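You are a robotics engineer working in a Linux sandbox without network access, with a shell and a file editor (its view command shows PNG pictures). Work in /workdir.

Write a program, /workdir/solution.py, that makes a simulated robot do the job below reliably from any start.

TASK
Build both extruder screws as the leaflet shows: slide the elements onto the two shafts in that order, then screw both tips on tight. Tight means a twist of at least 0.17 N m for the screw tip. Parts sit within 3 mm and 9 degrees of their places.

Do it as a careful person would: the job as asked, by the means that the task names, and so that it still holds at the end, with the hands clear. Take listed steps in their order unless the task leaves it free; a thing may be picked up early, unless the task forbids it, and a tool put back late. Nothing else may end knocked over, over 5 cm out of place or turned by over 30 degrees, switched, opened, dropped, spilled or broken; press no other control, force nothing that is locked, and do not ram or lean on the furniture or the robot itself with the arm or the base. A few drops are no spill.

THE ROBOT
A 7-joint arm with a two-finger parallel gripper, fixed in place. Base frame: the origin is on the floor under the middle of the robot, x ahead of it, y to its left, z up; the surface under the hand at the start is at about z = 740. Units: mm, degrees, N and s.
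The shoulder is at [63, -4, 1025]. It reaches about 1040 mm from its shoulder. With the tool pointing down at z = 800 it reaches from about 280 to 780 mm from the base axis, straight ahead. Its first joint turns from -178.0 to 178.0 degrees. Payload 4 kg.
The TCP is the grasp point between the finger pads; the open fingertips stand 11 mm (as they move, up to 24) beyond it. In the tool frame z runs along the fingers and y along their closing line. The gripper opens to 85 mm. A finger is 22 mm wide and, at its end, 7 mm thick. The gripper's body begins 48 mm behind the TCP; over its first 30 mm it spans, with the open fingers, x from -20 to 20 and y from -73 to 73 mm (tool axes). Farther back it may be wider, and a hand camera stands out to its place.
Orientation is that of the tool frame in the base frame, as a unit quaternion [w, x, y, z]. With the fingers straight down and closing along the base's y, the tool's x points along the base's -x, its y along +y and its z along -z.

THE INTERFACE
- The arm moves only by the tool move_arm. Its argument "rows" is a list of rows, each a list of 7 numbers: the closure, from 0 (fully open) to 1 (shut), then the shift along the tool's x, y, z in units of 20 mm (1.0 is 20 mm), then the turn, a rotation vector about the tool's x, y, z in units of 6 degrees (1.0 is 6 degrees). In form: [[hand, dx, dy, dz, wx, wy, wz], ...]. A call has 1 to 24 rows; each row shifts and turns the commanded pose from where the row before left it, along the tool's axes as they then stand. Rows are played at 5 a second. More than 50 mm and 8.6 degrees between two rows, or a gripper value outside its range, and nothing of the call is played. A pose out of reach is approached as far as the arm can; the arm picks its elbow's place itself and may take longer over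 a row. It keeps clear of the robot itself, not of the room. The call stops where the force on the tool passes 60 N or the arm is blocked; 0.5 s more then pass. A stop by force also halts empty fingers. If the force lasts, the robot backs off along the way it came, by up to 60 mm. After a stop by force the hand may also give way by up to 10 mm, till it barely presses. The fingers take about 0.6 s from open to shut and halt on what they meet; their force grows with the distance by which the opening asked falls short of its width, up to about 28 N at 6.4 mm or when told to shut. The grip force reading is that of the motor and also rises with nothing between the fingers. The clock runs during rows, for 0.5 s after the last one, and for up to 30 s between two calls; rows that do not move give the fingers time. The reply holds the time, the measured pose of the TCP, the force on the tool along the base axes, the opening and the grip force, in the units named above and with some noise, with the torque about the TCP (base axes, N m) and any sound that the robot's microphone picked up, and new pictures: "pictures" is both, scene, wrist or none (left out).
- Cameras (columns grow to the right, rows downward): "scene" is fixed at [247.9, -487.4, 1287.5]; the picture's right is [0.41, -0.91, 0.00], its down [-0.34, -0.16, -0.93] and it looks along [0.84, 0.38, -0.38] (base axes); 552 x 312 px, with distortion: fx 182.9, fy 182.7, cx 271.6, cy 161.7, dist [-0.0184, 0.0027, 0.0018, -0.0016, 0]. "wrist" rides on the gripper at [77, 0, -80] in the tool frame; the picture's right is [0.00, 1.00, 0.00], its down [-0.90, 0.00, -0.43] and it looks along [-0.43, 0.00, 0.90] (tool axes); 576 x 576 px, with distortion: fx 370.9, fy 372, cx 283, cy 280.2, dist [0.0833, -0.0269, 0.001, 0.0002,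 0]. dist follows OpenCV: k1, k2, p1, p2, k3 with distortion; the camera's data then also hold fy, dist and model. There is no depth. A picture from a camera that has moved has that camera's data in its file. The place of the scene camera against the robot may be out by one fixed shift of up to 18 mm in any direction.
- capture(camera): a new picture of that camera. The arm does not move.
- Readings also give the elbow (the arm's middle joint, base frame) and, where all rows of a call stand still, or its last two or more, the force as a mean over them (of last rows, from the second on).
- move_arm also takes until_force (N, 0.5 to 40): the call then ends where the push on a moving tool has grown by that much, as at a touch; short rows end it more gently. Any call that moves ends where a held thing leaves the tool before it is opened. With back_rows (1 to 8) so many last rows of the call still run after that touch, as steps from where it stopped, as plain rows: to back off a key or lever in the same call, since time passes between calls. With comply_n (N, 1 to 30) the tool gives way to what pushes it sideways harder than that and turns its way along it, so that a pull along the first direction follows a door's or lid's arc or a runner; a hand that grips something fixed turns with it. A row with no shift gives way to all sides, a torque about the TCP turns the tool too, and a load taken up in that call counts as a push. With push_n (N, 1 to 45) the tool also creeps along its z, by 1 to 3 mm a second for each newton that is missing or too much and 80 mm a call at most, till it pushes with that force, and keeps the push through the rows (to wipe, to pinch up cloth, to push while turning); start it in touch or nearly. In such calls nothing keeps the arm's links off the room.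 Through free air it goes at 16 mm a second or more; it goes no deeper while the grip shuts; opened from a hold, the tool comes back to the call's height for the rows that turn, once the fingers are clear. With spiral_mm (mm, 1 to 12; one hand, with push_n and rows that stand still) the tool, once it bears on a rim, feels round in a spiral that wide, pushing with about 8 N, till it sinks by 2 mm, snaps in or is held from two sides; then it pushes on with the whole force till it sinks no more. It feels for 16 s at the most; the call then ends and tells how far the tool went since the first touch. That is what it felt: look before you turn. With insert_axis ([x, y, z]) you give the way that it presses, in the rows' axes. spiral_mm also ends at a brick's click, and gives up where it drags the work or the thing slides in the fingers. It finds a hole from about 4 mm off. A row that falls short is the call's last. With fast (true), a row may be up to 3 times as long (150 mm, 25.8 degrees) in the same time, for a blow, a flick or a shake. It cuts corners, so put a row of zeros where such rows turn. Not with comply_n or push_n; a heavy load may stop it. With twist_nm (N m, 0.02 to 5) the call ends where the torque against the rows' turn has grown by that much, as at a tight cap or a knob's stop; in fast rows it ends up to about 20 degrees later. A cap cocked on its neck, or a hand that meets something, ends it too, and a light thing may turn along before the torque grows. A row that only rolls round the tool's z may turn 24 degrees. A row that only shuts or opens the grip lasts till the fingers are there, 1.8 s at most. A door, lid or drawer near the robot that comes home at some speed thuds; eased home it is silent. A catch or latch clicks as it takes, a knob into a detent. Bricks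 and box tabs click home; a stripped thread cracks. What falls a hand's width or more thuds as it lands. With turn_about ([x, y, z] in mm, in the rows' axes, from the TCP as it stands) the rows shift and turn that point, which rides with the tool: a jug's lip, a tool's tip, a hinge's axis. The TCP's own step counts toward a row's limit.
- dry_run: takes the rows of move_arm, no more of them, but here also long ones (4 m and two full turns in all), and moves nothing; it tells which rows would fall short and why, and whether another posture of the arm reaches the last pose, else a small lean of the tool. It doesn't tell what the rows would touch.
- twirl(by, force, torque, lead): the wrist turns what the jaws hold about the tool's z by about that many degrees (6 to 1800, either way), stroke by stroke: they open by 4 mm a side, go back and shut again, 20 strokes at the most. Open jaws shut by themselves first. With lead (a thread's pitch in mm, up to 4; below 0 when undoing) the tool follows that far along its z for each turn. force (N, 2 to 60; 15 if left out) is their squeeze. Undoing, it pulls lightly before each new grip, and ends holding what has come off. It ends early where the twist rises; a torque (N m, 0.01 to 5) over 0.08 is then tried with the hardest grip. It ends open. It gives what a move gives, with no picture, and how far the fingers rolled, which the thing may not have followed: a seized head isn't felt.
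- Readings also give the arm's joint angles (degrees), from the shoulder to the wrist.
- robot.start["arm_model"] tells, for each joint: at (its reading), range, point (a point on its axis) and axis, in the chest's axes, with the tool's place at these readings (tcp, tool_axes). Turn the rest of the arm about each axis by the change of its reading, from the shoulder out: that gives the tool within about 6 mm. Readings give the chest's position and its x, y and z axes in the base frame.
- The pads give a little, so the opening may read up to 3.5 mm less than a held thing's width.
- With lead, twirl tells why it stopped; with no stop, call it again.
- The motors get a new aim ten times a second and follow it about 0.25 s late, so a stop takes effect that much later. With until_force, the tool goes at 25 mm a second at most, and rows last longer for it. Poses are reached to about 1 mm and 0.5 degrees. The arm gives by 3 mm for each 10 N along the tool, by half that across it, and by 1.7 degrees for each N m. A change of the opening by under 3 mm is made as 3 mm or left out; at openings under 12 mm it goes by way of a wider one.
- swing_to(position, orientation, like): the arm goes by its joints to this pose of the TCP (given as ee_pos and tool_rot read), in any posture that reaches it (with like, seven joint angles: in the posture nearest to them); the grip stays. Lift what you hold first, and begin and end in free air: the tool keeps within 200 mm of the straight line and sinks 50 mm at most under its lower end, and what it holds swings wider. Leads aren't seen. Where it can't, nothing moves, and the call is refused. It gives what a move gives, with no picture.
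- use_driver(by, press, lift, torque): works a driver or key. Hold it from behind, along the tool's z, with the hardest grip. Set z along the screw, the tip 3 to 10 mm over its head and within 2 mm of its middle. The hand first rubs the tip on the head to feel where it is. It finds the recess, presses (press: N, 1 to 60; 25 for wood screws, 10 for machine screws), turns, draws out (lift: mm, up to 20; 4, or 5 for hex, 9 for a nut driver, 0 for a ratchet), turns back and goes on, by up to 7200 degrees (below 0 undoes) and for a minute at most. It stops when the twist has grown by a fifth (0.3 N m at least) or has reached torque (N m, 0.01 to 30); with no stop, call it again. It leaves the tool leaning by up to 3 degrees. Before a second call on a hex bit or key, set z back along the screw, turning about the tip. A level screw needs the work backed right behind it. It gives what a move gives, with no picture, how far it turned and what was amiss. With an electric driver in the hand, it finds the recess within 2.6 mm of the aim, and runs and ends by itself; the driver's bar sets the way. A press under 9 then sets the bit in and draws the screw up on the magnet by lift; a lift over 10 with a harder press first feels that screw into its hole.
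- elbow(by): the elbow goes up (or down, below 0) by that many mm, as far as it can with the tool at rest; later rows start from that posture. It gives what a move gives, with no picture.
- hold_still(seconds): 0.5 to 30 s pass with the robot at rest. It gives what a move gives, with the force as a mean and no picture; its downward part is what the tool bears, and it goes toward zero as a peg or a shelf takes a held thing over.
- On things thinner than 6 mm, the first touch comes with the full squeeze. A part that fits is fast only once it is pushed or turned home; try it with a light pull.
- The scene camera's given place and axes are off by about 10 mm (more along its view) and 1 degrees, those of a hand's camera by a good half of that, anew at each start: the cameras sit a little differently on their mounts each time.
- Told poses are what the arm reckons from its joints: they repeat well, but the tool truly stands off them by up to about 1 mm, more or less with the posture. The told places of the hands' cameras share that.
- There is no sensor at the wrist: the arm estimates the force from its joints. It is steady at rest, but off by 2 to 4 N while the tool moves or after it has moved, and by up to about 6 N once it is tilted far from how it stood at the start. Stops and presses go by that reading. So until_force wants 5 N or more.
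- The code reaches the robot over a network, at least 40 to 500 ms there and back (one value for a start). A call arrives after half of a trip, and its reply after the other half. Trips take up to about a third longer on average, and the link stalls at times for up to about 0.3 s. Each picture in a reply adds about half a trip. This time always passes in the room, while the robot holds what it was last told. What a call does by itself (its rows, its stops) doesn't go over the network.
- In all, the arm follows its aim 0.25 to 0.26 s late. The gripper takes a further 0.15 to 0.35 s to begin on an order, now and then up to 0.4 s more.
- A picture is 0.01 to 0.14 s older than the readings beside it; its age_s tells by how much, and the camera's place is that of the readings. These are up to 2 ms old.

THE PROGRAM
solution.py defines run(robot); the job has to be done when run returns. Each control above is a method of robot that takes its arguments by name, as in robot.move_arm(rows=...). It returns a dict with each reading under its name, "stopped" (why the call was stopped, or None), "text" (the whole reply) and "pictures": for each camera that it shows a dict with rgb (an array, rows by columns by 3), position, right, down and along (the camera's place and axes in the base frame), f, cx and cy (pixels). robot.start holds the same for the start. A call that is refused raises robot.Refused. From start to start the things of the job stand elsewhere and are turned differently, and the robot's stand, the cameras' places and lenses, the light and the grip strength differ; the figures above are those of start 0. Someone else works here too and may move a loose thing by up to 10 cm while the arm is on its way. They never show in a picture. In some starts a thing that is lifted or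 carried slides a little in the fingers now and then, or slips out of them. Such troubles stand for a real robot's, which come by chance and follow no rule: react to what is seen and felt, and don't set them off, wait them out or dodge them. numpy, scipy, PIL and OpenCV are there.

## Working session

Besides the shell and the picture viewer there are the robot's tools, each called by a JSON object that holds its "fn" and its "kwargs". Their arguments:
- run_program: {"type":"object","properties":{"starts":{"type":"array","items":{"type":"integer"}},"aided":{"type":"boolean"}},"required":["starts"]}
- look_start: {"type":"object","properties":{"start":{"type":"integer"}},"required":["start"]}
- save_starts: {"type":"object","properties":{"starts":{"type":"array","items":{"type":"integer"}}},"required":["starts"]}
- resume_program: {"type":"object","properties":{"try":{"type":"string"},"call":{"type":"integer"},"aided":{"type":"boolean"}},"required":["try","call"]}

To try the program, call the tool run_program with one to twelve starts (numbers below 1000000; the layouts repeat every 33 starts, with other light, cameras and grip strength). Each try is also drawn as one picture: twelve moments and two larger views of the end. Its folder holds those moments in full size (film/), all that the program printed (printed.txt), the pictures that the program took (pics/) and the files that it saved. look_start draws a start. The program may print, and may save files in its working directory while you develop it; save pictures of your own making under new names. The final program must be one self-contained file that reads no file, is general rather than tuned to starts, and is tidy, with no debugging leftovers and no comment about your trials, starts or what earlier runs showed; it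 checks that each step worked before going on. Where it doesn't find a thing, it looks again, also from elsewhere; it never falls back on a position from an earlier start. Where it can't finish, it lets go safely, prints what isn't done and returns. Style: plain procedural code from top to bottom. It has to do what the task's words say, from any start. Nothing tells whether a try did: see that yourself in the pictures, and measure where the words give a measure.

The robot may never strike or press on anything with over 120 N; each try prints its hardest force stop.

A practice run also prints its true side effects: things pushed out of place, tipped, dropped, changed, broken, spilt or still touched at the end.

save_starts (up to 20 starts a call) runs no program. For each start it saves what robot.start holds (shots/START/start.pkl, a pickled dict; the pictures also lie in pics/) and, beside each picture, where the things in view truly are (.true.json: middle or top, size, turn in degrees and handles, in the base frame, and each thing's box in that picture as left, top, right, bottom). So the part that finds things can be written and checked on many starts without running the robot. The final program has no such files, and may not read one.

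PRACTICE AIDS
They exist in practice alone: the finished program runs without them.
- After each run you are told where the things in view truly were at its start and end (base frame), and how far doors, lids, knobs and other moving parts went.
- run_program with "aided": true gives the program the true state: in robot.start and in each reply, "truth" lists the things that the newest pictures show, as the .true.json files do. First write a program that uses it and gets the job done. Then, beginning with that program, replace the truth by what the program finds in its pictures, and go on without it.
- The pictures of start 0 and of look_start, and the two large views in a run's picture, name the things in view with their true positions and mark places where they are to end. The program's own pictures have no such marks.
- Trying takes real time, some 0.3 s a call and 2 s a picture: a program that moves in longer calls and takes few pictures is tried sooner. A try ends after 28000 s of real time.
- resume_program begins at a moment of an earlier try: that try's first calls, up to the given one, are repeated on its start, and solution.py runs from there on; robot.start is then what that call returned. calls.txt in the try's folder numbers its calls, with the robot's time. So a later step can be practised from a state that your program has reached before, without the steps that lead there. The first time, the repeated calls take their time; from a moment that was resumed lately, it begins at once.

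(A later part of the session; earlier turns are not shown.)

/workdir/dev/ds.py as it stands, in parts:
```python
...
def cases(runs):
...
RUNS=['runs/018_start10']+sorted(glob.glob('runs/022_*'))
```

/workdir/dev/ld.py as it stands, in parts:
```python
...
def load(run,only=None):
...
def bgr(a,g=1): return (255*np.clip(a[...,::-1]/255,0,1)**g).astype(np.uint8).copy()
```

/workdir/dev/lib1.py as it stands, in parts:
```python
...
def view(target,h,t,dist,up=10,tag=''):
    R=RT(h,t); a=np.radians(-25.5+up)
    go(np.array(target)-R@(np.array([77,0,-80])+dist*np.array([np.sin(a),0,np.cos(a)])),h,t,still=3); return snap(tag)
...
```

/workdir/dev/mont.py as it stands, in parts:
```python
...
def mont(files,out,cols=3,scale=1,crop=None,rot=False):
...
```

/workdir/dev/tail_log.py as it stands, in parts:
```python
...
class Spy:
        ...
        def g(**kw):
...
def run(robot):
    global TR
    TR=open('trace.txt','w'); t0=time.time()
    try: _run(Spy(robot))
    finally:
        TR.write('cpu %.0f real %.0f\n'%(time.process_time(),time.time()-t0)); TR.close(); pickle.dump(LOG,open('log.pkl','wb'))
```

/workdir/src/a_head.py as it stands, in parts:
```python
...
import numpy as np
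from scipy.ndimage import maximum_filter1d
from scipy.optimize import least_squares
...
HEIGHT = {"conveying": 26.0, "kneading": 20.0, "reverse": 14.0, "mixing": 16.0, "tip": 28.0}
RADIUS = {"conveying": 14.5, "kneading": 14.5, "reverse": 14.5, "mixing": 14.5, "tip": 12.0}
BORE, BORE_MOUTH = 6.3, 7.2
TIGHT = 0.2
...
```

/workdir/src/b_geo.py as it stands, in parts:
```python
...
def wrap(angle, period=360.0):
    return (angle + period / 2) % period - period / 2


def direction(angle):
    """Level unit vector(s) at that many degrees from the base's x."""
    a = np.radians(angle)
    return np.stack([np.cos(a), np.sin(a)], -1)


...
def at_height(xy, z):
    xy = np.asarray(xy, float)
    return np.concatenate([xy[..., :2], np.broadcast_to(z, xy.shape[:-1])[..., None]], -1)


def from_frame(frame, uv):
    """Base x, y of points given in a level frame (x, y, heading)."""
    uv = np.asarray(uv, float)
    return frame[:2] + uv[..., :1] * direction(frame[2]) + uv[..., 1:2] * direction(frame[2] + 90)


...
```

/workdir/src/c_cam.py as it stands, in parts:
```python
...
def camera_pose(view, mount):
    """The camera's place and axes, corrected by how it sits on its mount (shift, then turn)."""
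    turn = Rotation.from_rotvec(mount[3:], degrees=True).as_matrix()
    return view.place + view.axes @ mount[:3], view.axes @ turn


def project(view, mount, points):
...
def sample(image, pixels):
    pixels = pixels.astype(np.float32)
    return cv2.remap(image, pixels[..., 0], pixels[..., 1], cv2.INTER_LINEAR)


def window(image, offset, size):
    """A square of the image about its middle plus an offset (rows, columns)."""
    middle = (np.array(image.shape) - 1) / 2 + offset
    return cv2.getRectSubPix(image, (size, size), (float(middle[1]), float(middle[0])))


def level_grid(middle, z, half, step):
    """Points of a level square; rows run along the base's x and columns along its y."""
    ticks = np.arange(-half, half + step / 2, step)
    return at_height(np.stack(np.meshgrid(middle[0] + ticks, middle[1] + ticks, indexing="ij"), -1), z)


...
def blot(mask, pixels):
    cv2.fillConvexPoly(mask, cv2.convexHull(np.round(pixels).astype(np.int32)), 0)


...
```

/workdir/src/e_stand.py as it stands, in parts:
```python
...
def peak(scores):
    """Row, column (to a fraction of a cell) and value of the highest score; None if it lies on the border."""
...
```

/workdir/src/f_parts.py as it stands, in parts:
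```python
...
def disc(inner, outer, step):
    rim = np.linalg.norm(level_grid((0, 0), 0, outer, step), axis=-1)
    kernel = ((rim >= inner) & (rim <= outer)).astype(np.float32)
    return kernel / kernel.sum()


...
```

View /workdir/v.png

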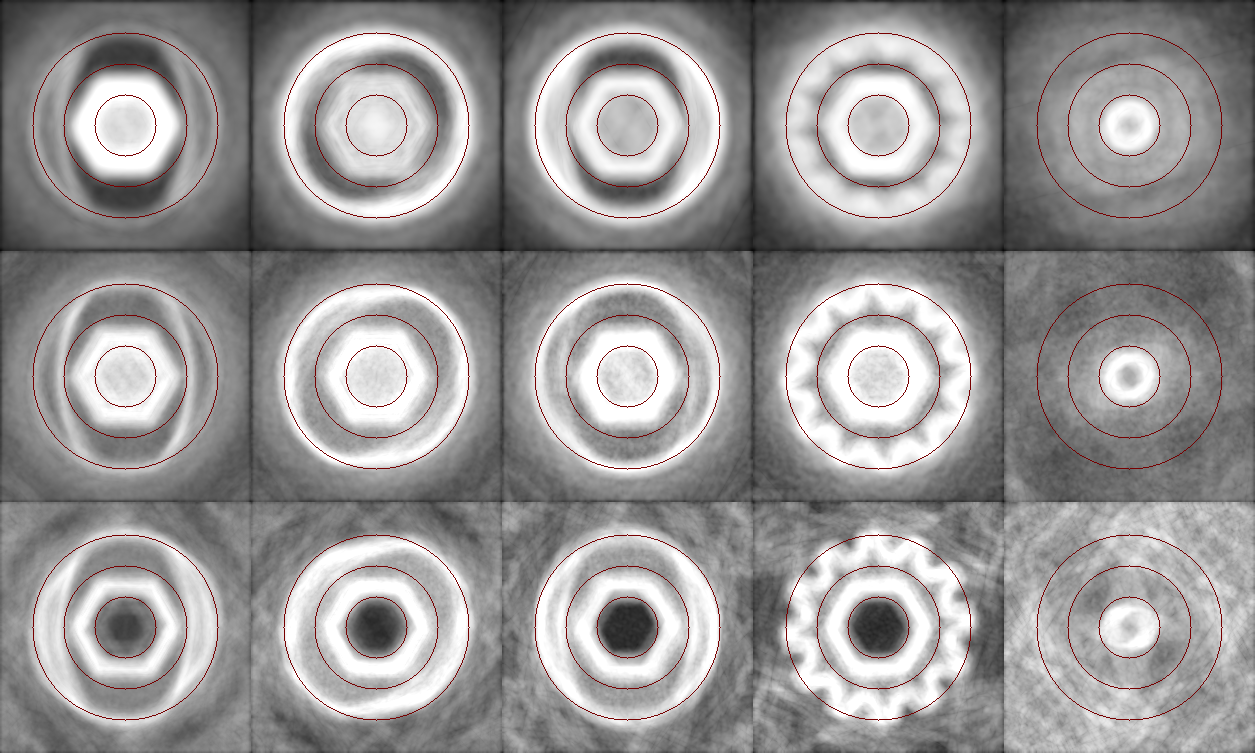

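```bash
cd /workdir; cat > dev/mkcases.py <<'EOF'
from ds import *
import sys
runs=RUNS+sum([sorted(glob.glob(a)) for a in sys.argv[1:]],[])
out=[]
for c in cases(runs):
    c.v.rgb=c.v.rgb.astype(np.uint8); c.v.truth=None; out.append(c)
pickle.dump(out,open('dev/cases.pkl','wb')); print(len(out))
EOF
python3 dev/mkcases.py
cat > src/g_fit.py <<'EOF'
# ---------------------------------------------------------------- measuring one part

def edge_maps(w, view, grid, step):
    """How fast each colour's logarithm changes along a level grid's rows and columns, per mm."""
    pixel = np.linalg.norm(grid.mean((0, 1)) - view.place) / view.focal[0]
    rgb = cv2.GaussianBlur(sample(view.rgb, project(view, w.mount, grid)), (0, 0), 0.6 * pixel / step)
    return np.array(np.gradient(np.log(rgb + 15), axis=(0, 1)), np.float32) / step * max(1.0, pixel / 0.5)


def across(slopes, angle, length, step):
    """Strength of straight edges of a given length that face in one direction."""
    normal = direction(angle)
    offsets = level_grid((0, 0), 0, step * np.ceil(length / 2 / step + 1), step)[..., :2]
    kernel = np.maximum(1 - np.abs(offsets @ normal) / step, 0) * (np.abs(offsets @ direction(angle + 90)) < length / 2)
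    mean = cv2.filter2D((normal[0] * slopes[0] + normal[1] * slopes[1]).astype(np.float32), -1, kernel / kernel.sum())
    return np.sqrt(np.mean(mean ** 2, axis=-1))


def bore_facing(slopes, weight):
    """The direction of the bore's flats (modulo 60 degrees) and how well the weighted edges agree on it."""
    twice = np.sum((slopes[0] + 1j * slopes[1]) ** 2, axis=-1)
    strength = weight * np.abs(twice) ** 0.5
    wave = np.sum(strength * np.exp(3j * np.angle(twice)))
    return np.degrees(np.angle(wave)) / 6, np.abs(wave) / strength.sum()
EOF
cat > dev/t18.py <<'EOF'
from ld import *
C=pickle.load(open('dev/cases.pkl','rb'))
res={}
for c in C:
    if c.kind=='tip': continue
    v=c.v; rgb=v.rgb; v.rgb=rgb.astype(np.float32)
    step=.25; g=level_grid(c.xy,c.tz+HEIGHT[c.kind],14,step); s=edge_maps(v.w,v,g,step); r=np.linalg.norm(g[...,:2]-c.xy,axis=-1)
    for R in (8,9.5):
        a,q=bore_facing(s,np.clip(R-r,0,1)); res.setdefault((c.phase,c.kind,R),[]).append((wrap(a-c.yaw,60),q))
    v.rgb=rgb
for k in sorted(res):
    a=np.array(res[k]); print(k,len(a),'rms %.1f max %.1f qmin %.2f qmed %.2f'%(np.sqrt((a[:,0]**2).mean()),np.abs(a[:,0]).max(),a[:,1].min(),np.median(a[:,1])))
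EOF
python3 dev/t18.py
```

```text
310
('hand', 'conveying', 8) 32 rms 0.5 max 0.9 qmin 0.47 qmed 0.70
('hand', 'conveying', 9.5) 32 rms 0.4 max 1.1 qmin 0.48 qmed 0.65
('hand', 'kneading', 8) 18 rms 0.3 max 0.6 qmin 0.65 qmed 0.76
('hand', 'kneading', 9.5) 18 rms 0.3 max 0.6 qmin 0.58 qmed 0.70
('hand', 'mixing', 8) 8 rms 0.2 max 0.4 qmin 0.74 qmed 0.78
('hand', 'mixing', 9.5) 8 rms 0.3 max 0.6 qmin 0.68 qmed 0.71
('hand', 'reverse', 8) 10 rms 0.5 max 0.7 qmin 0.73 qmed 0.77
('hand', 'reverse', 9.5) 10 rms 0.3 max 0.7 qmin 0.68 qmed 0.70
('hover', 'conveying', 8) 33 rms 0.9 max 2.0 qmin 0.43 qmed 0.52
('hover', 'conveying', 9.5) 33 rms 0.8 max 1.8 qmin 0.45 qmed 0.52
('hover', 'kneading', 8) 18 rms 4.8 max 10.4 qmin 0.11 qmed 0.23
('hover', 'kneading', 9.5) 18 rms 3.3 max 6.4 qmin 0.14 qmed 0.24
('hover', 'mixing', 8) 9 rms 1.8 max 4.0 qmin 0.33 qmed 0.48
('hover', 'mixing', 9.5) 9 rms 1.3 max 2.7 qmin 0.37 qmed 0.51
('hover', 'reverse', 8) 10 rms 1.5 max 3.2 qmin 0.36 qmed 0.45
('hover', 'reverse', 9.5) 10 rms 1.1 max 2.3 qmin 0.40 qmed 0.47
('near', 'conveying', 8) 33 rms 0.6 max 1.4 qmin 0.36 qmed 0.62
('near', 'conveying', 9.5) 33 rms 0.5 max 1.1 qmin 0.46 qmed 0.58
('near', 'kneading', 8) 18 rms 0.7 max 2.1 qmin 0.30 qmed 0.55
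('near', 'kneading', 9.5) 18 rms 0.7 max 2.1 qmin 0.26 qmed 0.50
('near', 'mixing', 8) 9 rms 0.7 max 1.3 qmin 0.42 qmed 0.55
('near', 'mixing', 9.5) 9 rms 0.7 max 1.1 qmin 0.44 qmed 0.54
('near', 'reverse', 8) 10 rms 0.5 max 1.0 qmin 0.40 qmed 0.52
('near', 'reverse', 9.5) 10 rms 0.7 max 1.1 qmin 0.39 qmed 0.50
('shaft', 'conveying', 8) 30 rms 0.8 max 1.7 qmin 0.35 qmed 0.47
('shaft', 'conveying', 9.5) 30 rms 0.7 max 1.5 qmin 0.35 qmed 0.49
('shaft', 'kneading', 8) 18 rms 0.5 max 1.0 qmin 0.40 qmed 0.49
('shaft', 'kneading', 9.5) 18 rms 0.4 max 0.7 qmin 0.43 qmed 0.47
('shaft', 'mixing', 8) 8 rms 0.9 max 2.0 qmin 0.45 qmed 0.48
('shaft', 'mixing', 9.5) 8 rms 0.8 max 1.4 qmin 0.43 qmed 0.49
('shaft', 'reverse', 8) 10 rms 0.7 max 2.1 qmin 0.44 qmed 0.49
('shaft', 'reverse', 9.5) 10 rms 0.7 max 1.5 qmin 0.42 qmed 0.48
```

```bash
cd /workdir; cat >> src/g_fit.py <<'EOF'


def fit_bore(w, view, xy, top_z, height, reach):
    """Middle, facing and distinctness of the six-sided bore in a level top face near xy; None if it isn't there."""
    place, _ = camera_pose(view, w.mount)
    step = 0.25 if place[2] - top_z < 220 else 0.4
    size = 2 * int(reach / step) + 1
    grid = level_grid(xy, top_z, step * round((reach + 14) / step), step)
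    slopes = edge_maps(w, view, grid, step)
    roughness = np.sqrt(np.mean(slopes ** 2, axis=-1).sum(0))
    level = 0.03 + 1.5 * np.median(roughness)
    face = window(cv2.filter2D(roughness / (roughness + level), -1, disc(9, 10, step)), np.zeros(2), size)
    shrink = (place[2] - top_z) / (place[2] - top_z + height)
    foot = (place[:2] - xy) * (1 - shrink)
    middle = xy
    for _ in range(2):
        facing, agreement = bore_facing(slopes, np.clip(9.5 - np.linalg.norm(grid[..., :2] - middle, axis=-1), 0, 1))
        sides = []
        for angle in facing + np.array([0, 60, 120]):
            edge = across(slopes, angle, 6.5, step)
            edge = edge / (edge + level)
            for normal in direction([angle, angle + 180]):
                mouth, bore = (window(edge, (out * normal + sunk) / step, size)
                               for out, sunk in ((BORE_MOUTH, 0), (BORE, foot / height)))
                floor = window(edge, min(BORE * shrink + foot @ normal, BORE) * normal / step, size)
                sides.append(PM * mouth + PB * bore + PF * floor)
        best = peak(np.mean(sides, axis=0) - PR * face)
        if best is None:
            return None
        middle = xy + (best[0] - size // 2) * step
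    return middle, facing, best[1], agreement
EOF
cat > dev/t19.py <<'EOF'
from ld import *
C=pickle.load(open('dev/cases.pkl','rb'))
def ev(show=True):
    res={}; rng=np.random.default_rng(0)
    for c in C:
        if c.kind=='tip' or c.phase=='shaft': continue
        v=c.v; rgb=v.rgb; v.rgb=rgb.astype(np.float32)
        g=c.xy+rng.uniform(-3,3,2)
        r=fit_bore(v.w,v,g,c.tz+HEIGHT[c.kind],HEIGHT[c.kind],5)
        res.setdefault((c.phase,c.kind),[]).append((9,9,0,0) if r is None else (np.linalg.norm(r[0]-c.xy),wrap(r[1]-c.yaw,60),r[2],r[3]))
        v.rgb=rgb
    if show:
      for k in sorted(res):
        a=np.array(res[k]); print(k,len(a),'xy med %.2f max %.2f  ang max %.1f  score min %.2f med %.2f agree min %.2f'%(np.median(a[:,0]),a[:,0].max(),np.abs(a[:,1]).max(),a[:,2].min(),np.median(a[:,2]),a[:,3].min()))
    a=np.vstack(list(res.values())); return np.round([np.mean(a[:,0]),np.percentile(a[:,0],95),a[:,0].max()],2)
PM,PB,PF,PR=.5,.3,.2,.5
import time; t=time.time(); print(ev(),time.time()-t)
for PM,PB,PF,PR in [(.5,.5,0,.5),(.5,.3,.2,0),(.5,.3,.2,1),(.34,.33,.33,.5),(.7,.15,.15,.5)]: print(PM,PB,PF,PR,ev(False))
EOF
python3 dev/t19.py
```

```text
Traceback (most recent call last):
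  File "/workdir/dev/t19.py", line 17, in <module>
    import time; t=time.time(); print(ev(),time.time()-t)
                                      ~~^^
  File "/workdir/dev/t19.py", line 9, in ev
    r=fit_bore(v.w,v,g,c.tz+HEIGHT[c.kind],HEIGHT[c.kind],5)
  File "<string>", line 556, in fit_bore
  File "<string>", line 123, in window
cv2.error: OpenCV(4.12.0) /io/opencv/modules/imgproc/src/samplers.cpp:420: error: (-210:Unsupported format or combination of formats) Unsupported combination of input and output formats in function 'getRectSubPix'
```

```bash
cd /workdir; sed -i 's/return cv2.getRectSubPix(image, (size, size)/return cv2.getRectSubPix(image.astype(np.float32, copy=False), (size, size)/' src/c_cam.py; python3 dev/t19.py
```

```text
Traceback (most recent call last):
  File "/workdir/dev/t19.py", line 17, in <module>
    import time; t=time.time(); print(ev(),time.time()-t)
                                      ~~^^
  File "/workdir/dev/t19.py", line 9, in ev
    r=fit_bore(v.w,v,g,c.tz+HEIGHT[c.kind],HEIGHT[c.kind],5)
  File "<string>", line 570, in fit_bore
NameError: name 'PM' is not defined
```

```bash
cd /workdir; sed -i 's/^def ev(show=True):/import ld\ndef ev(show=True):\n    ld.PM,ld.PB,ld.PF,ld.PR=PM,PB,PF,PR/' dev/t19.py; python3 dev/t19.py
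```

```text
('hand', 'conveying') 32 xy med 1.03 max 2.21  ang max 0.8  score min 0.52 med 0.60 agree min 0.47
('hand', 'kneading') 18 xy med 1.14 max 1.64  ang max 0.6  score min 0.52 med 0.59 agree min 0.59
('hand', 'mixing') 8 xy med 0.98 max 1.56  ang max 0.6  score min 0.58 med 0.61 agree min 0.68
('hand', 'reverse') 10 xy med 1.25 max 2.41  ang max 0.8  score min 0.56 med 0.63 agree min 0.68
('hover', 'conveying') 33 xy med 0.94 max 2.09  ang max 1.8  score min 0.64 med 0.70 agree min 0.44
('hover', 'kneading') 18 xy med 1.25 max 9.00  ang max 9.0  score min 0.00 med 0.43 agree min 0.00
('hover', 'mixing') 9 xy med 0.75 max 2.36  ang max 2.9  score min 0.50 med 0.58 agree min 0.37
('hover', 'reverse') 10 xy med 0.94 max 1.79  ang max 2.0  score min 0.47 med 0.52 agree min 0.40
('near', 'conveying') 33 xy med 1.03 max 2.12  ang max 1.1  score min 0.47 med 0.59 agree min 0.46
('near', 'kneading') 18 xy med 0.92 max 1.64  ang max 2.0  score min 0.34 med 0.52 agree min 0.26
('near', 'mixing') 9 xy med 0.84 max 1.80  ang max 1.1  score min 0.52 med 0.57 agree min 0.43
('near', 'reverse') 10 xy med 0.92 max 1.45  ang max 1.2  score min 0.49 med 0.53 agree min 0.39
[1.06 1.94 9.  ] 5.940130949020386
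0.5 0.5 0 0.5 [1.09 2.01 9.  ]
0.5 0.3 0.2 0 [1.23 2.05 9.  ]
0.5 0.3 0.2 1 [1.01 1.84 2.4 ]
0.34 0.33 0.33 0.5 [1.06 1.9  9.  ]
0.7 0.15 0.15 0.5 [1.1  2.03 9.  ]
```

```bash
cd /workdir; cat > dev/t20.py <<'EOF'
from ld import *
import ld
C=pickle.load(open('dev/cases.pkl','rb'))
ld.PM,ld.PB,ld.PF,ld.PR=.5,.3,.2,1
res={}; rng=np.random.default_rng(0)
for c in C:
    if c.kind=='tip' or c.phase=='shaft': continue
    v=c.v; rgb=v.rgb; v.rgb=rgb.astype(np.float32)
    r=fit_bore(v.w,v,c.xy+rng.uniform(-3,3,2),c.tz+HEIGHT[c.kind],HEIGHT[c.kind],5)
    v.rgb=rgb; e=r[0]-c.xy
    # offset of measured centre from TCP across the fingers (should be 0 when held)
    res.setdefault((v.run[5:],c.phase),[]).append([*e,e@direction(v.heading),e@direction(v.heading+90),(r[0]-v.tcp[:2])@direction(v.heading+90),(c.xy-v.tcp[:2])@direction(v.heading+90),c.tz-c.z])
for k in sorted(res):
    a=np.array(res[k]); print(k,len(a),'mean',a.mean(0).round(2),'sd',a.std(0).round(2))
EOF
python3 dev/t20.py
```

```text
('018_start10', 'hand') 15 mean [ 0.75  0.34 -0.03 -0.23 -0.42 -0.19  0.42] sd [0.33 0.6  0.51 0.91 0.93 0.29 1.05]
('018_start10', 'hover') 15 mean [ 0.36  0.29  0.1   0.12 -0.95 -1.07  0.  ] sd [0.37 0.36 0.54 0.4  1.44 1.58 0.  ]
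('018_start10', 'near') 15 mean [ 0.57  0.31  0.06 -0.13 -0.56 -0.42  0.  ] sd [0.35 0.4  0.42 0.71 1.19 1.59 0.  ]
('022_start15', 'hand') 14 mean [ 0.57 -0.42  0.34 -0.63 -0.8  -0.18  0.78] sd [0.44 0.4  0.32 0.5  0.31 0.53 1.04]
('022_start15', 'hover') 15 mean [ 0.49 -0.55  0.17 -0.47 -1.36 -0.89  0.  ] sd [0.42 0.46 0.49 0.66 2.16 1.92 0.  ]
('022_start15', 'near') 15 mean [ 0.34 -0.4  -0.06 -0.47 -1.16 -0.69  0.  ] sd [0.37 0.57 0.37 0.61 2.49 2.24 0.  ]
('022_start17', 'hand') 15 mean [-0.13  1.19  0.06  1.2   1.36  0.16  0.58] sd [0.83 0.58 0.8  0.6  0.56 0.42 1.06]
('022_start17', 'hover') 15 mean [-0.07  1.71 -0.31  0.85 -0.46 -1.32  0.  ] sd [0.44 0.28 1.27 0.87 1.08 0.96 0.  ]
('022_start17', 'near') 15 mean [-0.1   1.2   0.02  0.93  0.46 -0.47  0.  ] sd [0.59 0.5  0.98 0.47 1.78 1.6  0.  ]
('022_start23', 'hand') 15 mean [-0.76 -0.34 -0.01 -0.78 -0.65  0.13  0.41] sd [0.49 0.38 0.48 0.49 0.42 0.44 1.28]
('022_start23', 'hover') 15 mean [-0.76 -0.18 -0.22 -0.5   0.02  0.51  0.  ] sd [0.51 0.43 0.68 0.54 1.52 1.56 0.  ]
('022_start23', 'near') 15 mean [-0.69 -0.1  -0.17 -0.67 -0.63  0.04  0.  ] sd [0.52 0.48 0.53 0.48 1.32 1.47 0.  ]
('022_start28', 'hand') 9 mean [ 0.58 -0.38  0.49 -0.06 -0.03  0.03  0.93] sd [0.4  0.48 0.43 0.67 0.66 0.37 0.81]
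('022_start28', 'hover') 10 mean [ 0.66 -0.59  0.47 -0.11  0.27  0.39  0.  ] sd [0.24 0.63 0.26 0.97 1.89 1.33 0.  ]
('022_start28', 'near') 10 mean [ 0.62 -0.42  0.52  0.03  0.92  0.88  0.  ] sd [0.34 0.42 0.4  0.65 1.81 1.42 0.  ]
```

```bash
cd /workdir; sed -i 's/PM \* mouth + PB \* bore + PF \* floor/0.5 * mouth + 0.3 * bore + 0.2 * floor/; s/- PR \* face/- face/' src/g_fit.py; cat > dev/t21.py <<'EOF'
from ld import *
C=pickle.load(open('dev/cases.pkl','rb'))
res={}; rng=np.random.default_rng(0); ims={}
rs=np.arange(8,17.01,.25); th=np.arange(0,360,3.)
for c in C:
    if c.kind in('tip','mixing') or c.phase=='shaft': continue
    v=c.v; rgb=v.rgb; v.rgb=rgb.astype(np.float32); z=c.tz+HEIGHT[c.kind]
    r=fit_bore(v.w,v,c.xy+rng.uniform(-3,3,2),z,HEIGHT[c.kind],5)
    P=at_height(r[0]+rs[:,None,None]*direction(th+c.yaw)[None],z)
    a=np.log(sample(cv2.GaussianBlur(v.rgb,(0,0),.6),project(v,v.w.mount,P))+15); v.rgb=rgb
    a=cv2.GaussianBlur(np.concatenate([a,a,a],1),(0,0),sigmaX=2,sigmaY=1)[:,120:240]
    res.setdefault((c.kind,c.phase),[]).append(a)
pickle.dump(res,open('dev/polar.pkl','wb'))
out=[]
for k in sorted(res):
    a=np.array(res[k]).mean(-1); d=np.gradient(a,axis=1)/.25
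    m=np.median(np.abs(d),0); m=(m[:,:60]+m[:,60:])/2
    s=np.median(d,0); s=(s[:,:60]+s[:,60:])/2
    im=np.hstack([np.clip(m/.06,0,1),np.clip(.5+s/.08,0,1)])
    out.append(cv2.resize(np.repeat((255*im).astype(np.uint8)[...,None],3,-1),None,fx=3.5,fy=4,interpolation=cv2.INTER_NEAREST)); print(k)
mont(out,'v.png',3,1)
EOF
python3 dev/t21.py
```

```text
Traceback (most recent call last):
  File "/workdir/dev/t21.py", line 9, in <module>
    P=at_height(r[0]+rs[:,None,None]*direction(th+c.yaw)[None],z)
                ~^^^
TypeError: 'NoneType' object is not subscriptable
```

View /workdir/v.png

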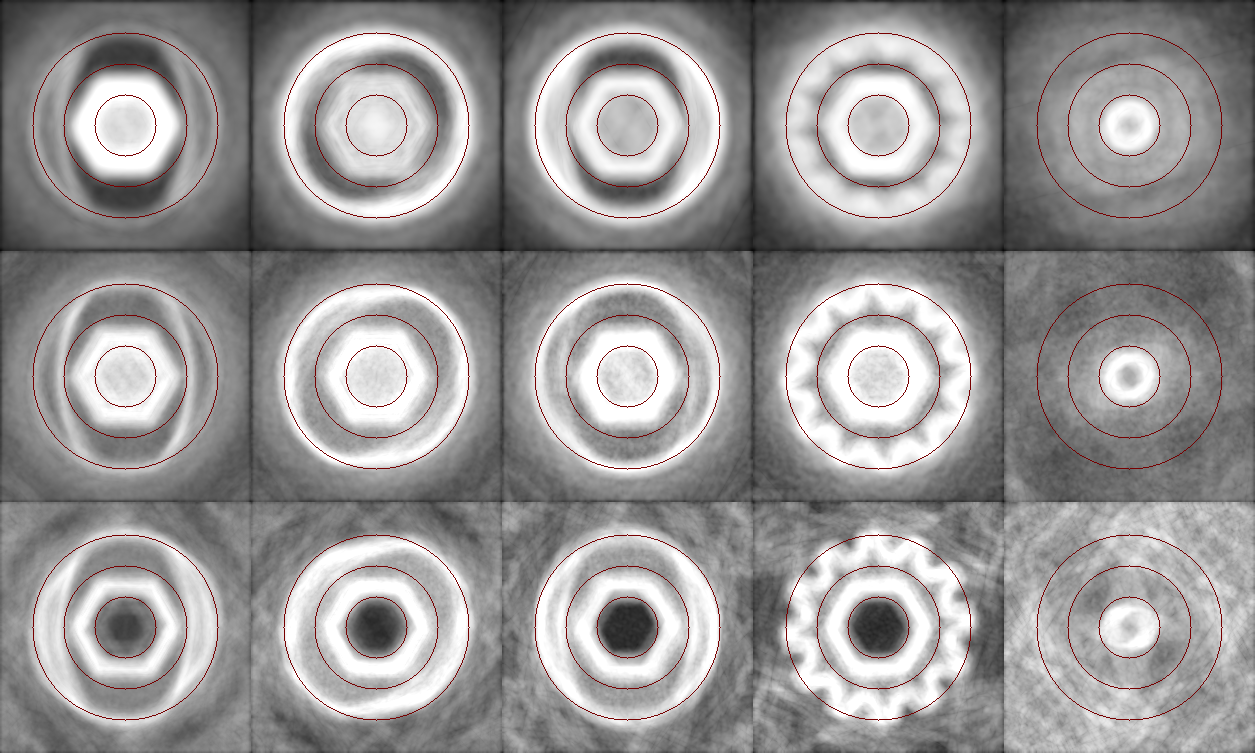

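```bash
cd /workdir; sed -i 's/HEIGHT\[c.kind\],5)/HEIGHT[c.kind],7)/' dev/t21.py; python3 dev/t21.py
```

```text
('conveying', 'hand')
('conveying', 'hover')
('conveying', 'near')
('kneading', 'hand')
('kneading', 'hover')
('kneading', 'near')
('reverse', 'hand')
('reverse', 'hover')
('reverse', 'near')
```

View /workdir/v.png

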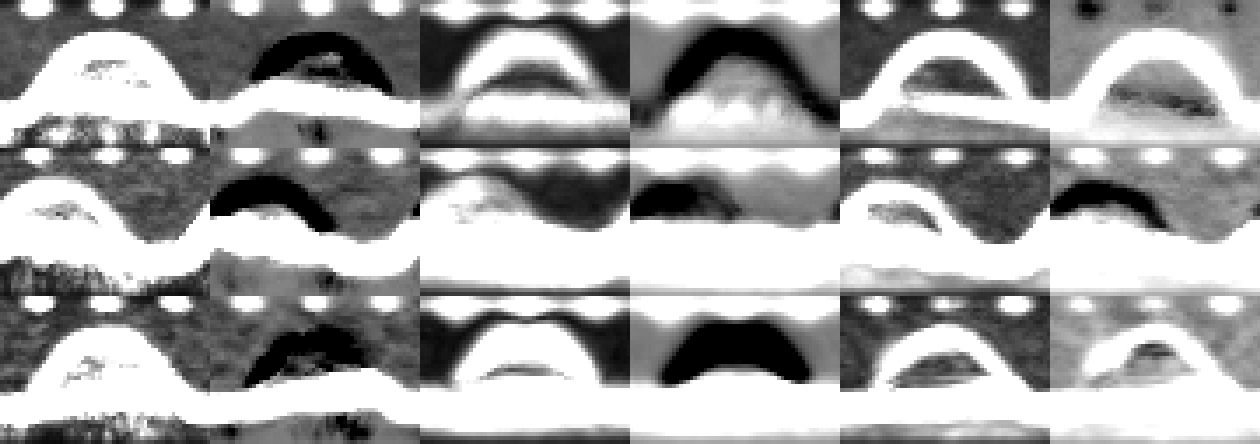

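```bash
cd /workdir; cat > dev/t22.py <<'EOF'
from ld import *
from scipy.ndimage import map_coordinates, gaussian_filter1d
res=pickle.load(open('dev/polar.pkl','rb'))
rs=np.arange(8,17.01,.25); th=np.arange(0,360,3.)
def score(a,kind,cand,span,mode,d,lev):
    long=cand+(-45 if kind=='kneading' else 0); tot=[]
    g=a.mean(-1)
    for side in (90,270):
        t=np.arange(-span,span+1,3.); r=12.4-2.1*np.cos(np.radians(2*t)); ang=((long+side+t)%360)/3
        f=lambda dr: map_coordinates(g,[(r+dr-8)/.25,ang],order=1,mode='grid-wrap')
        e=gaussian_filter1d(f(-d)-f(d),3,mode='nearest')
        if mode=='abs': e=np.abs(e)
        if mode=='mix': e=np.maximum(e,-.3*e)
        tot.append(np.mean(e/(np.abs(e)+lev)))
    return np.mean(tot)
for span,mode,d,lev in [(30,'abs',.7,.05),(45,'abs',.7,.05),(30,'sgn',.7,.05),(30,'mix',.7,.05),(30,'abs',.5,.03),(30,'sgn',.5,.03),(20,'sgn',.7,.03)]:
    print(span,mode,d,lev,end=': ')
    for k in sorted(res):
        S=np.array([[score(a,k[0],c,span,mode,d,lev) for c in (0,60,120)] for a in res[k]])
        m=S[:,0]-S[:,1:].max(1); print('%s%s %d/%.2f/%.2f'%(k[0][0],k[1][:2],(m<0).sum(),m.min(),np.median(m)),end='  ')
    print()
EOF
python3 dev/t22.py
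```

```text
30 abs 0.7 0.05: cha 1/-0.02/0.26  cho 0/0.05/0.32  cne 0/0.11/0.33  kha 0/0.05/0.24  kho 0/0.03/0.29  kne 0/0.06/0.29  rha 0/0.11/0.25  rho 0/0.38/0.44  rne 0/0.13/0.25  
45 abs 0.7 0.05: cha 0/0.10/0.26  cho 0/0.08/0.30  cne 0/0.10/0.32  kha 0/0.11/0.27  kho 0/0.03/0.26  kne 0/0.10/0.29  rha 0/0.14/0.28  rho 0/0.37/0.43  rne 0/0.13/0.24  
30 sgn 0.7 0.05: cha 20/-1.13/-0.12  cho 6/-0.46/0.35  cne 31/-0.69/-0.43  kha 4/-0.14/0.13  kho 0/0.03/0.14  kne 2/-0.10/0.24  rha 6/-0.74/-0.35  rho 0/0.43/0.49  rne 8/-0.56/-0.23  
30 mix 0.7 0.05: cha 3/-0.13/0.18  cho 0/0.02/0.35  cne 1/-0.05/0.28  kha 0/0.01/0.25  kho 0/0.11/0.27  kne 0/0.14/0.30  rha 0/0.02/0.23  rho 0/0.40/0.46  rne 0/0.09/0.24  
30 abs 0.5 0.03: cha 0/0.01/0.27  cho 0/0.06/0.33  cne 0/0.14/0.33  kha 0/0.05/0.24  kho 0/0.04/0.30  kne 0/0.05/0.28  rha 0/0.11/0.26  rho 0/0.41/0.45  rne 0/0.15/0.26  
30 sgn 0.5 0.03: cha 20/-1.22/-0.14  cho 6/-0.48/0.37  cne 31/-0.75/-0.44  kha 4/-0.15/0.17  kho 0/0.00/0.14  kne 4/-0.14/0.25  rha 6/-0.79/-0.39  rho 0/0.43/0.49  rne 8/-0.57/-0.25  
20 sgn 0.7 0.03: cha 17/-1.52/-0.09  cho 6/-0.58/0.54  cne 31/-0.92/-0.50  kha 5/-0.28/0.16  kho 1/-0.00/0.16  kne 4/-0.27/0.26  rha 6/-0.83/-0.49  rho 0/0.45/0.56  rne 6/-0.75/-0.33  
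```

```bash
cd /workdir; cat > dev/t23.py <<'EOF'
from ld import *
C=[c for c in pickle.load(open('dev/cases.pkl','rb')) if c.kind=='tip']; ims=[]
for ph in ('hover','near','hand'):
    cs=[c for c in C if c.phase==ph]; print(ph,len(cs))
    for x in cs[:8]:
        v=x.v; pl,_=camera_pose(v,v.w.mount); a=np.degrees(np.arctan2(*(x.xy-pl[:2])[::-1]))
        g=level_grid((0,0),0,20,.25)[...,:2]; P=at_height(from_frame(np.r_[x.xy,a],g),x.tz+28)
        ims.append(bgr(sample(v.rgb.astype(np.float32),project(v,v.w.mount,P)),.7))
mont(ims,'v.png',8,1)
EOF
python3 dev/t23.py
```

```text
hover 10
near 10
hand 8
```

View /workdir/v.png

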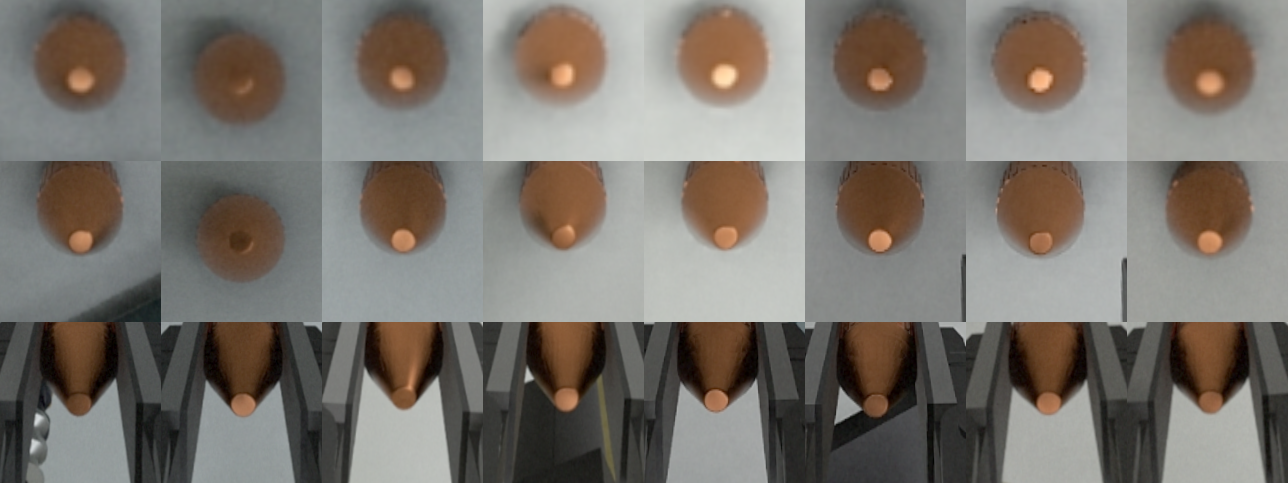

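```bash
cd /workdir; cat > src/g_fit.py <<'EOF'
# ---------------------------------------------------------------- measuring one part

def level_patch(w, view, xy, z, reach):
    """The picture about a point as seen from straight above, as slopes of each colour's logarithm per mm."""
    place, _ = camera_pose(view, w.mount)
    pixel = np.linalg.norm(at_height(xy, z) - place) / view.focal[0]
    step = 0.25 if pixel < 0.6 else 0.4
    grid = level_grid(xy, z, step * round((reach + 24) / step), step)
    rgb = cv2.GaussianBlur(sample(view.rgb, project(view, w.mount, grid)), (0, 0), 0.6 * pixel / step)
    slopes = np.array(np.gradient(np.log(rgb + 15), axis=(0, 1)), np.float32) / step * max(1.0, pixel / 0.5)
    roughness = np.sqrt(np.mean(slopes ** 2, axis=-1).sum(0))
    noise = 0.03 + 1.5 * np.median(roughness)
    return SimpleNamespace(xy=xy, points=grid[..., :2], step=step, size=2 * int(reach / step) + 1, slopes=slopes,
                           roughness=roughness / (roughness + noise), noise=noise, camera=place - at_height(xy, z))


def rim_scores(patch, angles, length, rims):
    """For each middle within reach, how clearly edges run along rims given as (radius, depth, weight)."""
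    step, total = patch.step, 0.0
    offsets = level_grid((0, 0), 0, step * np.ceil(length / 2 / step + 1), step)[..., :2]
    for angle in angles:
        normal = direction(angle)
        line = np.maximum(1 - np.abs(offsets @ normal) / step, 0) * (np.abs(offsets @ direction(angle + 90)) < length / 2)
        slope = (normal[0] * patch.slopes[0] + normal[1] * patch.slopes[1]).astype(np.float32)
        edge = np.sqrt(np.mean(cv2.filter2D(slope, -1, line / line.sum()) ** 2, axis=-1))
        edge = edge / (edge + patch.noise)
        for radius, depth, weight in rims:
            sunk = depth / (patch.camera[2] + depth)
            for side in (-1, 1):
                offset = side * radius * (1 - sunk) * normal + sunk * patch.camera[:2]
                total = total + weight * window(edge, offset / step, patch.size)
    return total / (2 * len(angles))


def best_middle(patch, scores, flat_ring):
    """The middle with the clearest rims round a smooth ring of the top face, and its score."""
    rough = window(cv2.filter2D(patch.roughness, -1, disc(*flat_ring, patch.step)), np.zeros(2), patch.size)
    best = peak(scores - rough)
    return (patch.xy, 0.0) if best is None else (patch.xy + (best[0] - patch.size // 2) * patch.step, best[1])


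def bore_facing(patch, middle):
    """The direction of the bore's flats (modulo 60 degrees) and how well the edges about it agree on that."""
    doubled = np.sum((patch.slopes[0] + 1j * patch.slopes[1]) ** 2, axis=-1)
    strength = np.clip(9.5 - np.linalg.norm(patch.points - middle, axis=-1), 0, 1) * np.abs(doubled) ** 0.5
    wave = np.sum(strength * np.exp(3j * np.angle(doubled)))
    return np.degrees(np.angle(wave)) / 6, np.abs(wave) / strength.sum()


def flank_strength(w, view, middle, z, lobes):
    """How clearly the two flanks of an oval top face show if its lobes point that way."""
    around = np.arange(-45.0, 46.0, 3.0)
    radius = 12.4 - 2.1 * np.cos(np.radians(2 * around))
    outward = direction(lobes + np.array([[90.0], [270.0]]) + around)
    shade = np.log(cv2.GaussianBlur(view.rgb.mean(-1), (0, 0), 0.6) + 15)
    inside, outside = (sample(shade, project(view, w.mount, at_height(middle + (radius[:, None] + out) * outward, z)))
                       for out in (-0.7, 0.7))
    edge = np.abs(gaussian_filter1d(inside - outside, 3, mode="nearest"))
    return np.mean(edge / (edge + 0.05))


def measure_part(w, view, kind, xy, foot_z, reach):
    """Middle and turn of an upright part within reach (mm) of xy, or None if none shows there."""
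    top_z = foot_z + HEIGHT[kind]
    patch = level_patch(w, view, xy, top_z, reach)
    if kind == "tip":
        angles = np.arange(0, 180, 30)
        scores = rim_scores(patch, angles, 2, [(3, 0, 0.6)]) + rim_scores(patch, angles, 5, [(12, 16, 0.6)])
        middle, score = best_middle(patch, scores, (0, 1.2))
        return SimpleNamespace(xy=middle, yaw=0.0, certainty=1.0, score=score, agreement=1) if score > -9 else None
    middle = xy
    for _ in range(2):
        facing, agreement = bore_facing(patch, middle)
        yaws = facing + np.array([0, 60, 120])
        scores = rim_scores(patch, yaws, 6.5, [(BORE_MOUTH, 0, 0.5), (BORE, 1, 0.3), (BORE, HEIGHT[kind], 0.2)])
        middle, score = best_middle(patch, scores, (9, 10))
    if score < -9:
        return None
    strengths = np.array([flank_strength(w, view, middle, top_z, yaw + TOP_LOBES.get(kind, 0)) for yaw in yaws])
    return SimpleNamespace(xy=middle, yaw=yaws[np.argmax(strengths)], certainty=np.ptp(np.sort(strengths)[1:]), score=score, agreement=agreement)
EOF
sed -i 's/from scipy.ndimage import maximum_filter1d/from scipy.ndimage import gaussian_filter1d, maximum_filter1d/; s/^BORE, BORE_MOUTH = 6.3, 7.2/BORE, BORE_MOUTH = 6.3, 7.2\nTOP_LOBES = {"kneading": -45.0}/' src/a_head.py
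cat > dev/t24.py <<'EOF'
from ld import *
import time
C=pickle.load(open('dev/cases.pkl','rb'))
res={}; neg={}; rng=np.random.default_rng(0); t0=time.time(); n=0
C=[c for c in C if c.phase!='shaft']
for c in C:
    v=c.v; rgb=v.rgb; v.rgb=rgb.astype(np.float32)
    r=measure_part(v.w,v,c.kind,c.xy+rng.uniform(-4,4,2),c.tz,7); n+=2
    res.setdefault((c.phase,c.kind),[]).append([*(r.xy-c.xy),0 if c.kind=='tip' else wrap(r.yaw-c.yaw,60 if c.kind=='mixing' else 180),r.score,r.agreement,r.certainty])
    r=measure_part(v.w,v,c.kind,c.xy+direction(rng.uniform(0,360))*rng.uniform(13,30),c.tz,7)
    neg.setdefault((c.phase,c.kind),[]).append([r.score,r.agreement])
    v.rgb=rgb
print((time.time()-t0)/n)
for k in sorted(res):
    a=np.array(res[k]); d=np.hypot(a[:,0],a[:,1]); b=np.array(neg[k])
    print(k,len(a),'xy med %.2f max %.2f  ang max %.1f  score min %.2f med %.2f agree min %.2f cert min %.2f | neg score %.2f agree %.2f'%(np.median(d),d.max(),np.abs(a[:,2]).max(),a[:,3].min(),np.median(a[:,3]),a[:,4].min(),a[:,5].min(),b[:,0].max(),b[:,1].max()))
EOF
python3 dev/t24.py
```

```text
0.1047863692550336
('hand', 'conveying') 32 xy med 1.07 max 2.21  ang max 0.8  score min 0.30 med 0.42 agree min 0.47 cert min 0.12 | neg score 0.29 agree 0.49
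('hand', 'kneading') 18 xy med 1.00 max 1.66  ang max 8.8  score min 0.21 med 0.36 agree min 0.20 cert min 0.12 | neg score 0.24 agree 0.59
('hand', 'mixing') 8 xy med 1.05 max 1.59  ang max 0.6  score min 0.37 med 0.40 agree min 0.68 cert min 0.01 | neg score 0.27 agree 0.28
('hand', 'reverse') 10 xy med 1.16 max 2.39  ang max 0.7  score min 0.33 med 0.43 agree min 0.67 cert min 0.16 | neg score 0.25 agree 0.56
('hand', 'tip') 8 xy med 0.93 max 3.86  ang max 0.0  score min 0.00 med 0.54 agree min 1.00 cert min 1.00 | neg score 0.38 agree 1.00
('hover', 'conveying') 33 xy med 1.00 max 2.12  ang max 1.8  score min 0.42 med 0.53 agree min 0.44 cert min 0.09 | neg score 0.08 agree 0.57
('hover', 'kneading') 18 xy med 1.18 max 2.35  ang max 6.2  score min 0.20 med 0.27 agree min 0.15 cert min 0.06 | neg score 0.07 agree 0.32
('hover', 'mixing') 9 xy med 0.78 max 2.38  ang max 2.8  score min 0.33 med 0.41 agree min 0.37 cert min 0.00 | neg score 0.09 agree 0.28
('hover', 'reverse') 10 xy med 0.90 max 1.86  ang max 2.1  score min 0.32 med 0.37 agree min 0.40 cert min 0.36 | neg score 0.14 agree 0.76
('hover', 'tip') 10 xy med 1.00 max 7.75  ang max 0.0  score min 0.27 med 0.35 agree min 1.00 cert min 1.00 | neg score 0.25 agree 1.00
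('near', 'conveying') 33 xy med 1.00 max 2.43  ang max 1.2  score min 0.31 med 0.42 agree min 0.46 cert min 0.09 | neg score 0.10 agree 0.58
('near', 'kneading') 18 xy med 0.86 max 1.65  ang max 2.0  score min 0.14 med 0.34 agree min 0.26 cert min 0.08 | neg score 0.13 agree 0.75
('near', 'mixing') 9 xy med 0.84 max 2.10  ang max 1.0  score min 0.36 med 0.39 agree min 0.43 cert min 0.01 | neg score 0.11 agree 0.30
('near', 'reverse') 10 xy med 0.91 max 1.42  ang max 1.1  score min 0.32 med 0.38 agree min 0.40 cert min 0.14 | neg score 0.15 agree 0.72
('near', 'tip') 10 xy med 0.97 max 3.64  ang max 0.0  score min 0.00 med 0.54 agree min 1.00 cert min 1.00 | neg score 0.31 agree 1.00
```

```bash
cd /workdir; cat > dev/t25.py <<'EOF'
from ld import *
C=[c for c in pickle.load(open('dev/cases.pkl','rb')) if c.kind=='tip' and c.phase!='shaft']; ims=[]
C.sort(key=lambda c:c.phase)
def g8(a,lo,hi): return cv2.resize(np.repeat((255*np.clip((a-lo)/(hi-lo),0,1)).astype(np.uint8)[...,None],3,-1),(80,80))
for c in C:
    v=c.v; v.rgb=v.rgb.astype(np.float32)
    p=level_patch(v.w,v,c.xy,c.tz+28,12); angles=np.arange(0,180,30)
    a=rim_scores(p,angles,2,[(3,0,1)]); b=rim_scores(p,angles,5,[(12,16,1)]); r=window(cv2.filter2D(p.roughness,-1,disc(0,1.2,p.step)),np.zeros(2),p.size)
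    im=cv2.resize(bgr(sample(v.rgb,project(v,v.w.mount,level_grid(c.xy,c.tz+28,12,.3))),.7),(80,80))
    ims.append(np.hstack([im,g8(a,0,.9),g8(b,0,.9),g8(.6*a+.6*b-r,0,.7)]))
mont(ims,'v.png',4,1)
EOF
python3 dev/t25.py
```

```text
(no output)
```

View /workdir/v.png

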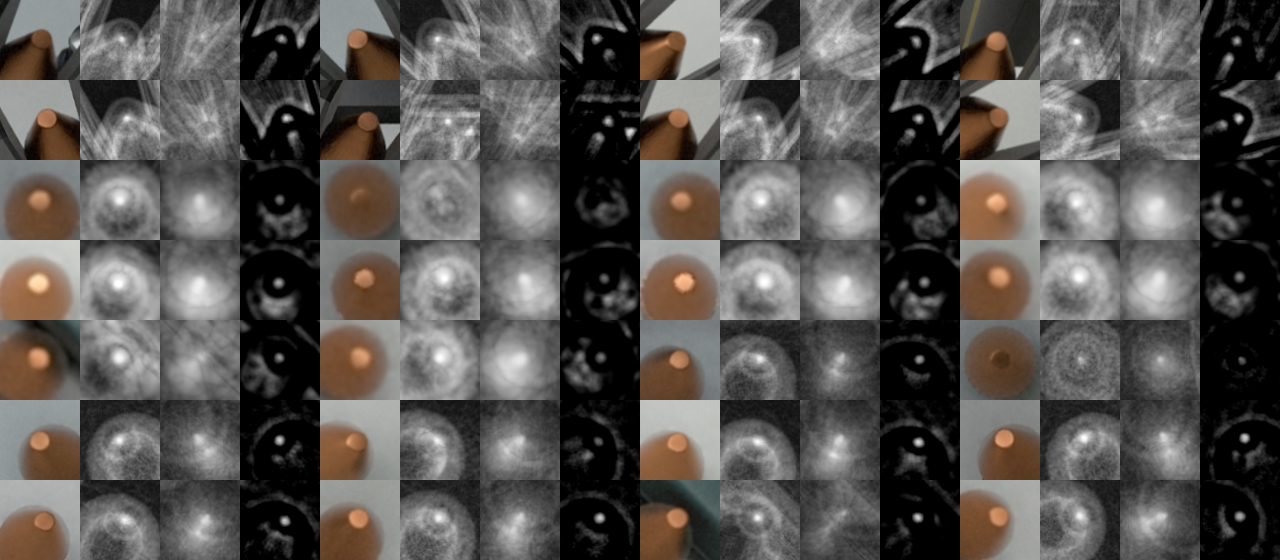

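```bash
cd /workdir; python3 - <<'EOF'
s=open('src/g_fit.py').read()
s=s.replace('''    return SimpleNamespace(xy=xy, points=grid[..., :2], step=step, size=2 * int(reach / step) + 1, slopes=slopes,
                           roughness=roughness / (roughness + noise), noise=noise, camera=place - at_height(xy, z))
''','''    return SimpleNamespace(xy=xy, points=grid[..., :2], step=step, size=2 * int(reach / step) + 1, rgb=rgb, slopes=slopes,
                           roughness=roughness / (roughness + noise), noise=noise, camera=place - at_height(xy, z))
''')
i=s.index('def best_middle'); j=s.index('def bore_facing')
s=s[:i]+'''def best_middle(patch, scores):
    best = peak(scores)
    return (patch.xy, 0.0) if best is None else (patch.xy + (best[0] - patch.size // 2) * patch.step, best[1])


def tip_scores(patch):
    """For each middle within reach, how well the copper colour fills the outline of an upright tip."""
    size = len(patch.rgb) - patch.size + 1
    outside, corners = np.ones((size, size), np.float32), []
    for radius, depth in ((3, 0), (12, 16), (12, HEIGHT["tip"])):
        sunk = depth / (patch.camera[2] + depth)
        corners.append(radius * (1 - sunk) * direction(np.arange(0, 360, 15)) + sunk * patch.camera[:2])
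    blot(outside, np.vstack(corners)[:, ::-1] / patch.step + size // 2)
    copper = np.clip((patch.rgb[..., 0] - patch.rgb[..., 2]) / (patch.rgb.sum(-1) + 10), 0, 0.2)
    return cv2.matchTemplate(copper, 1 - outside, cv2.TM_CCOEFF_NORMED)


'''+s[j:]
i=s.index('    if kind == "tip":\n        angles')
s=s[:i]+'''    if kind == "tip":
        middle, score = best_middle(patch, tip_scores(patch) + rim_scores(patch, np.arange(0, 180, 30), 2, [(3, 0, TW)]))
        return SimpleNamespace(xy=middle, yaw=0.0, certainty=1.0, score=score, agreement=1) if score > -9 else None
    face = window(cv2.filter2D(patch.roughness, -1, disc(9, 10, patch.step)), np.zeros(2), patch.size)
    rims = [(BORE_MOUTH, 0, 0.5), (BORE, 1, 0.3), (BORE, HEIGHT[kind], 0.2)]
    facing, agreement = bore_facing(patch, xy)
    for _ in range(2):
        middle, score = best_middle(patch, rim_scores(patch, facing + np.array([0, 60, 120]), 6.5, rims) - face)
        facing, agreement = bore_facing(patch, middle)
    if score < -9:
        return None
    yaws = facing + np.array([0, 60, 120])
    strengths = np.array([flank_strength(w, view, middle, top_z, yaw + TOP_LOBES.get(kind, 0)) for yaw in yaws])
    return SimpleNamespace(xy=middle, yaw=yaws[np.argmax(strengths)], certainty=np.ptp(np.sort(strengths)[1:]), score=score, agreement=agreement)
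'''
open('src/g_fit.py','w').write(s)
EOF
cat > dev/t26.py <<'EOF'
from ld import *
import ld
C=[c for c in pickle.load(open('dev/cases.pkl','rb')) if c.phase!='shaft']
# per-run systematic offset from the elements
off={}
for c in C:
    if c.kind in('conveying',) and c.phase!='hover':
        rgb=c.v.rgb; c.v.rgb=rgb.astype(np.float32); off.setdefault(c.v.run,[]).append(measure_part(c.v.w,c.v,c.kind,c.xy,c.tz,5).xy-c.xy); c.v.rgb=rgb
off={k:np.median(v,0) for k,v in off.items()}
C=[c for c in C if c.kind=='tip']
for c in C: c.v.rgb=c.v.rgb.astype(np.float32)
for ld.TW in (0,.2,.4):
  rng=np.random.default_rng(0)
  for ph in('hover','near','hand'):
    o=[]
    for c in C:
        if c.phase!=ph: continue
        v=c.v; r=measure_part(v.w,v,'tip',c.xy+rng.uniform(-4,4,2),c.tz,7); e=r.xy-c.xy-off[v.run]
        n=measure_part(v.w,v,'tip',c.xy+direction(rng.uniform(0,360))*rng.uniform(13,30),c.tz,7)
        o.append([e@direction(v.heading),e@direction(v.heading+90),r.score,n.score])
    o=np.array(o); print(ld.TW,ph,'mean',o.mean(0).round(2),'absmax',np.abs(o).max(0).round(2),'min score %.2f'%o[:,2].min())
EOF
python3 dev/t26.py
```

```text
0 hover mean [0.21 0.47 0.95 0.  ] absmax [0.81 1.04 0.97 0.  ] min score 0.94
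0 near mean [-0.17  0.25  0.98  0.  ] absmax [0.76 0.81 0.98 0.  ] min score 0.96
0 hand mean [-0.5   0.15  0.94  0.  ] absmax [1.23 1.18 0.97 0.  ] min score 0.86
0.2 hover mean [0.13 0.36 1.13 0.  ] absmax [0.92 0.79 1.14 0.  ] min score 1.07
0.2 near mean [-0.13  0.1   1.14  0.  ] absmax [0.79 0.56 1.16 0.  ] min score 1.11
0.2 hand mean [-0.2   0.16  1.11  0.  ] absmax [1.28 1.12 1.14 0.  ] min score 1.03
0.4 hover mean [0.11 0.32 1.3  0.  ] absmax [1.03 0.69 1.33 0.  ] min score 1.18
0.4 near mean [-0.15  0.03  1.31  0.  ] absmax [1.02 0.54 1.33 0.  ] min score 1.24
0.4 hand mean [-0.18  0.16  1.28  0.02] absmax [1.3  1.14 1.32 0.15] min score 1.19
```

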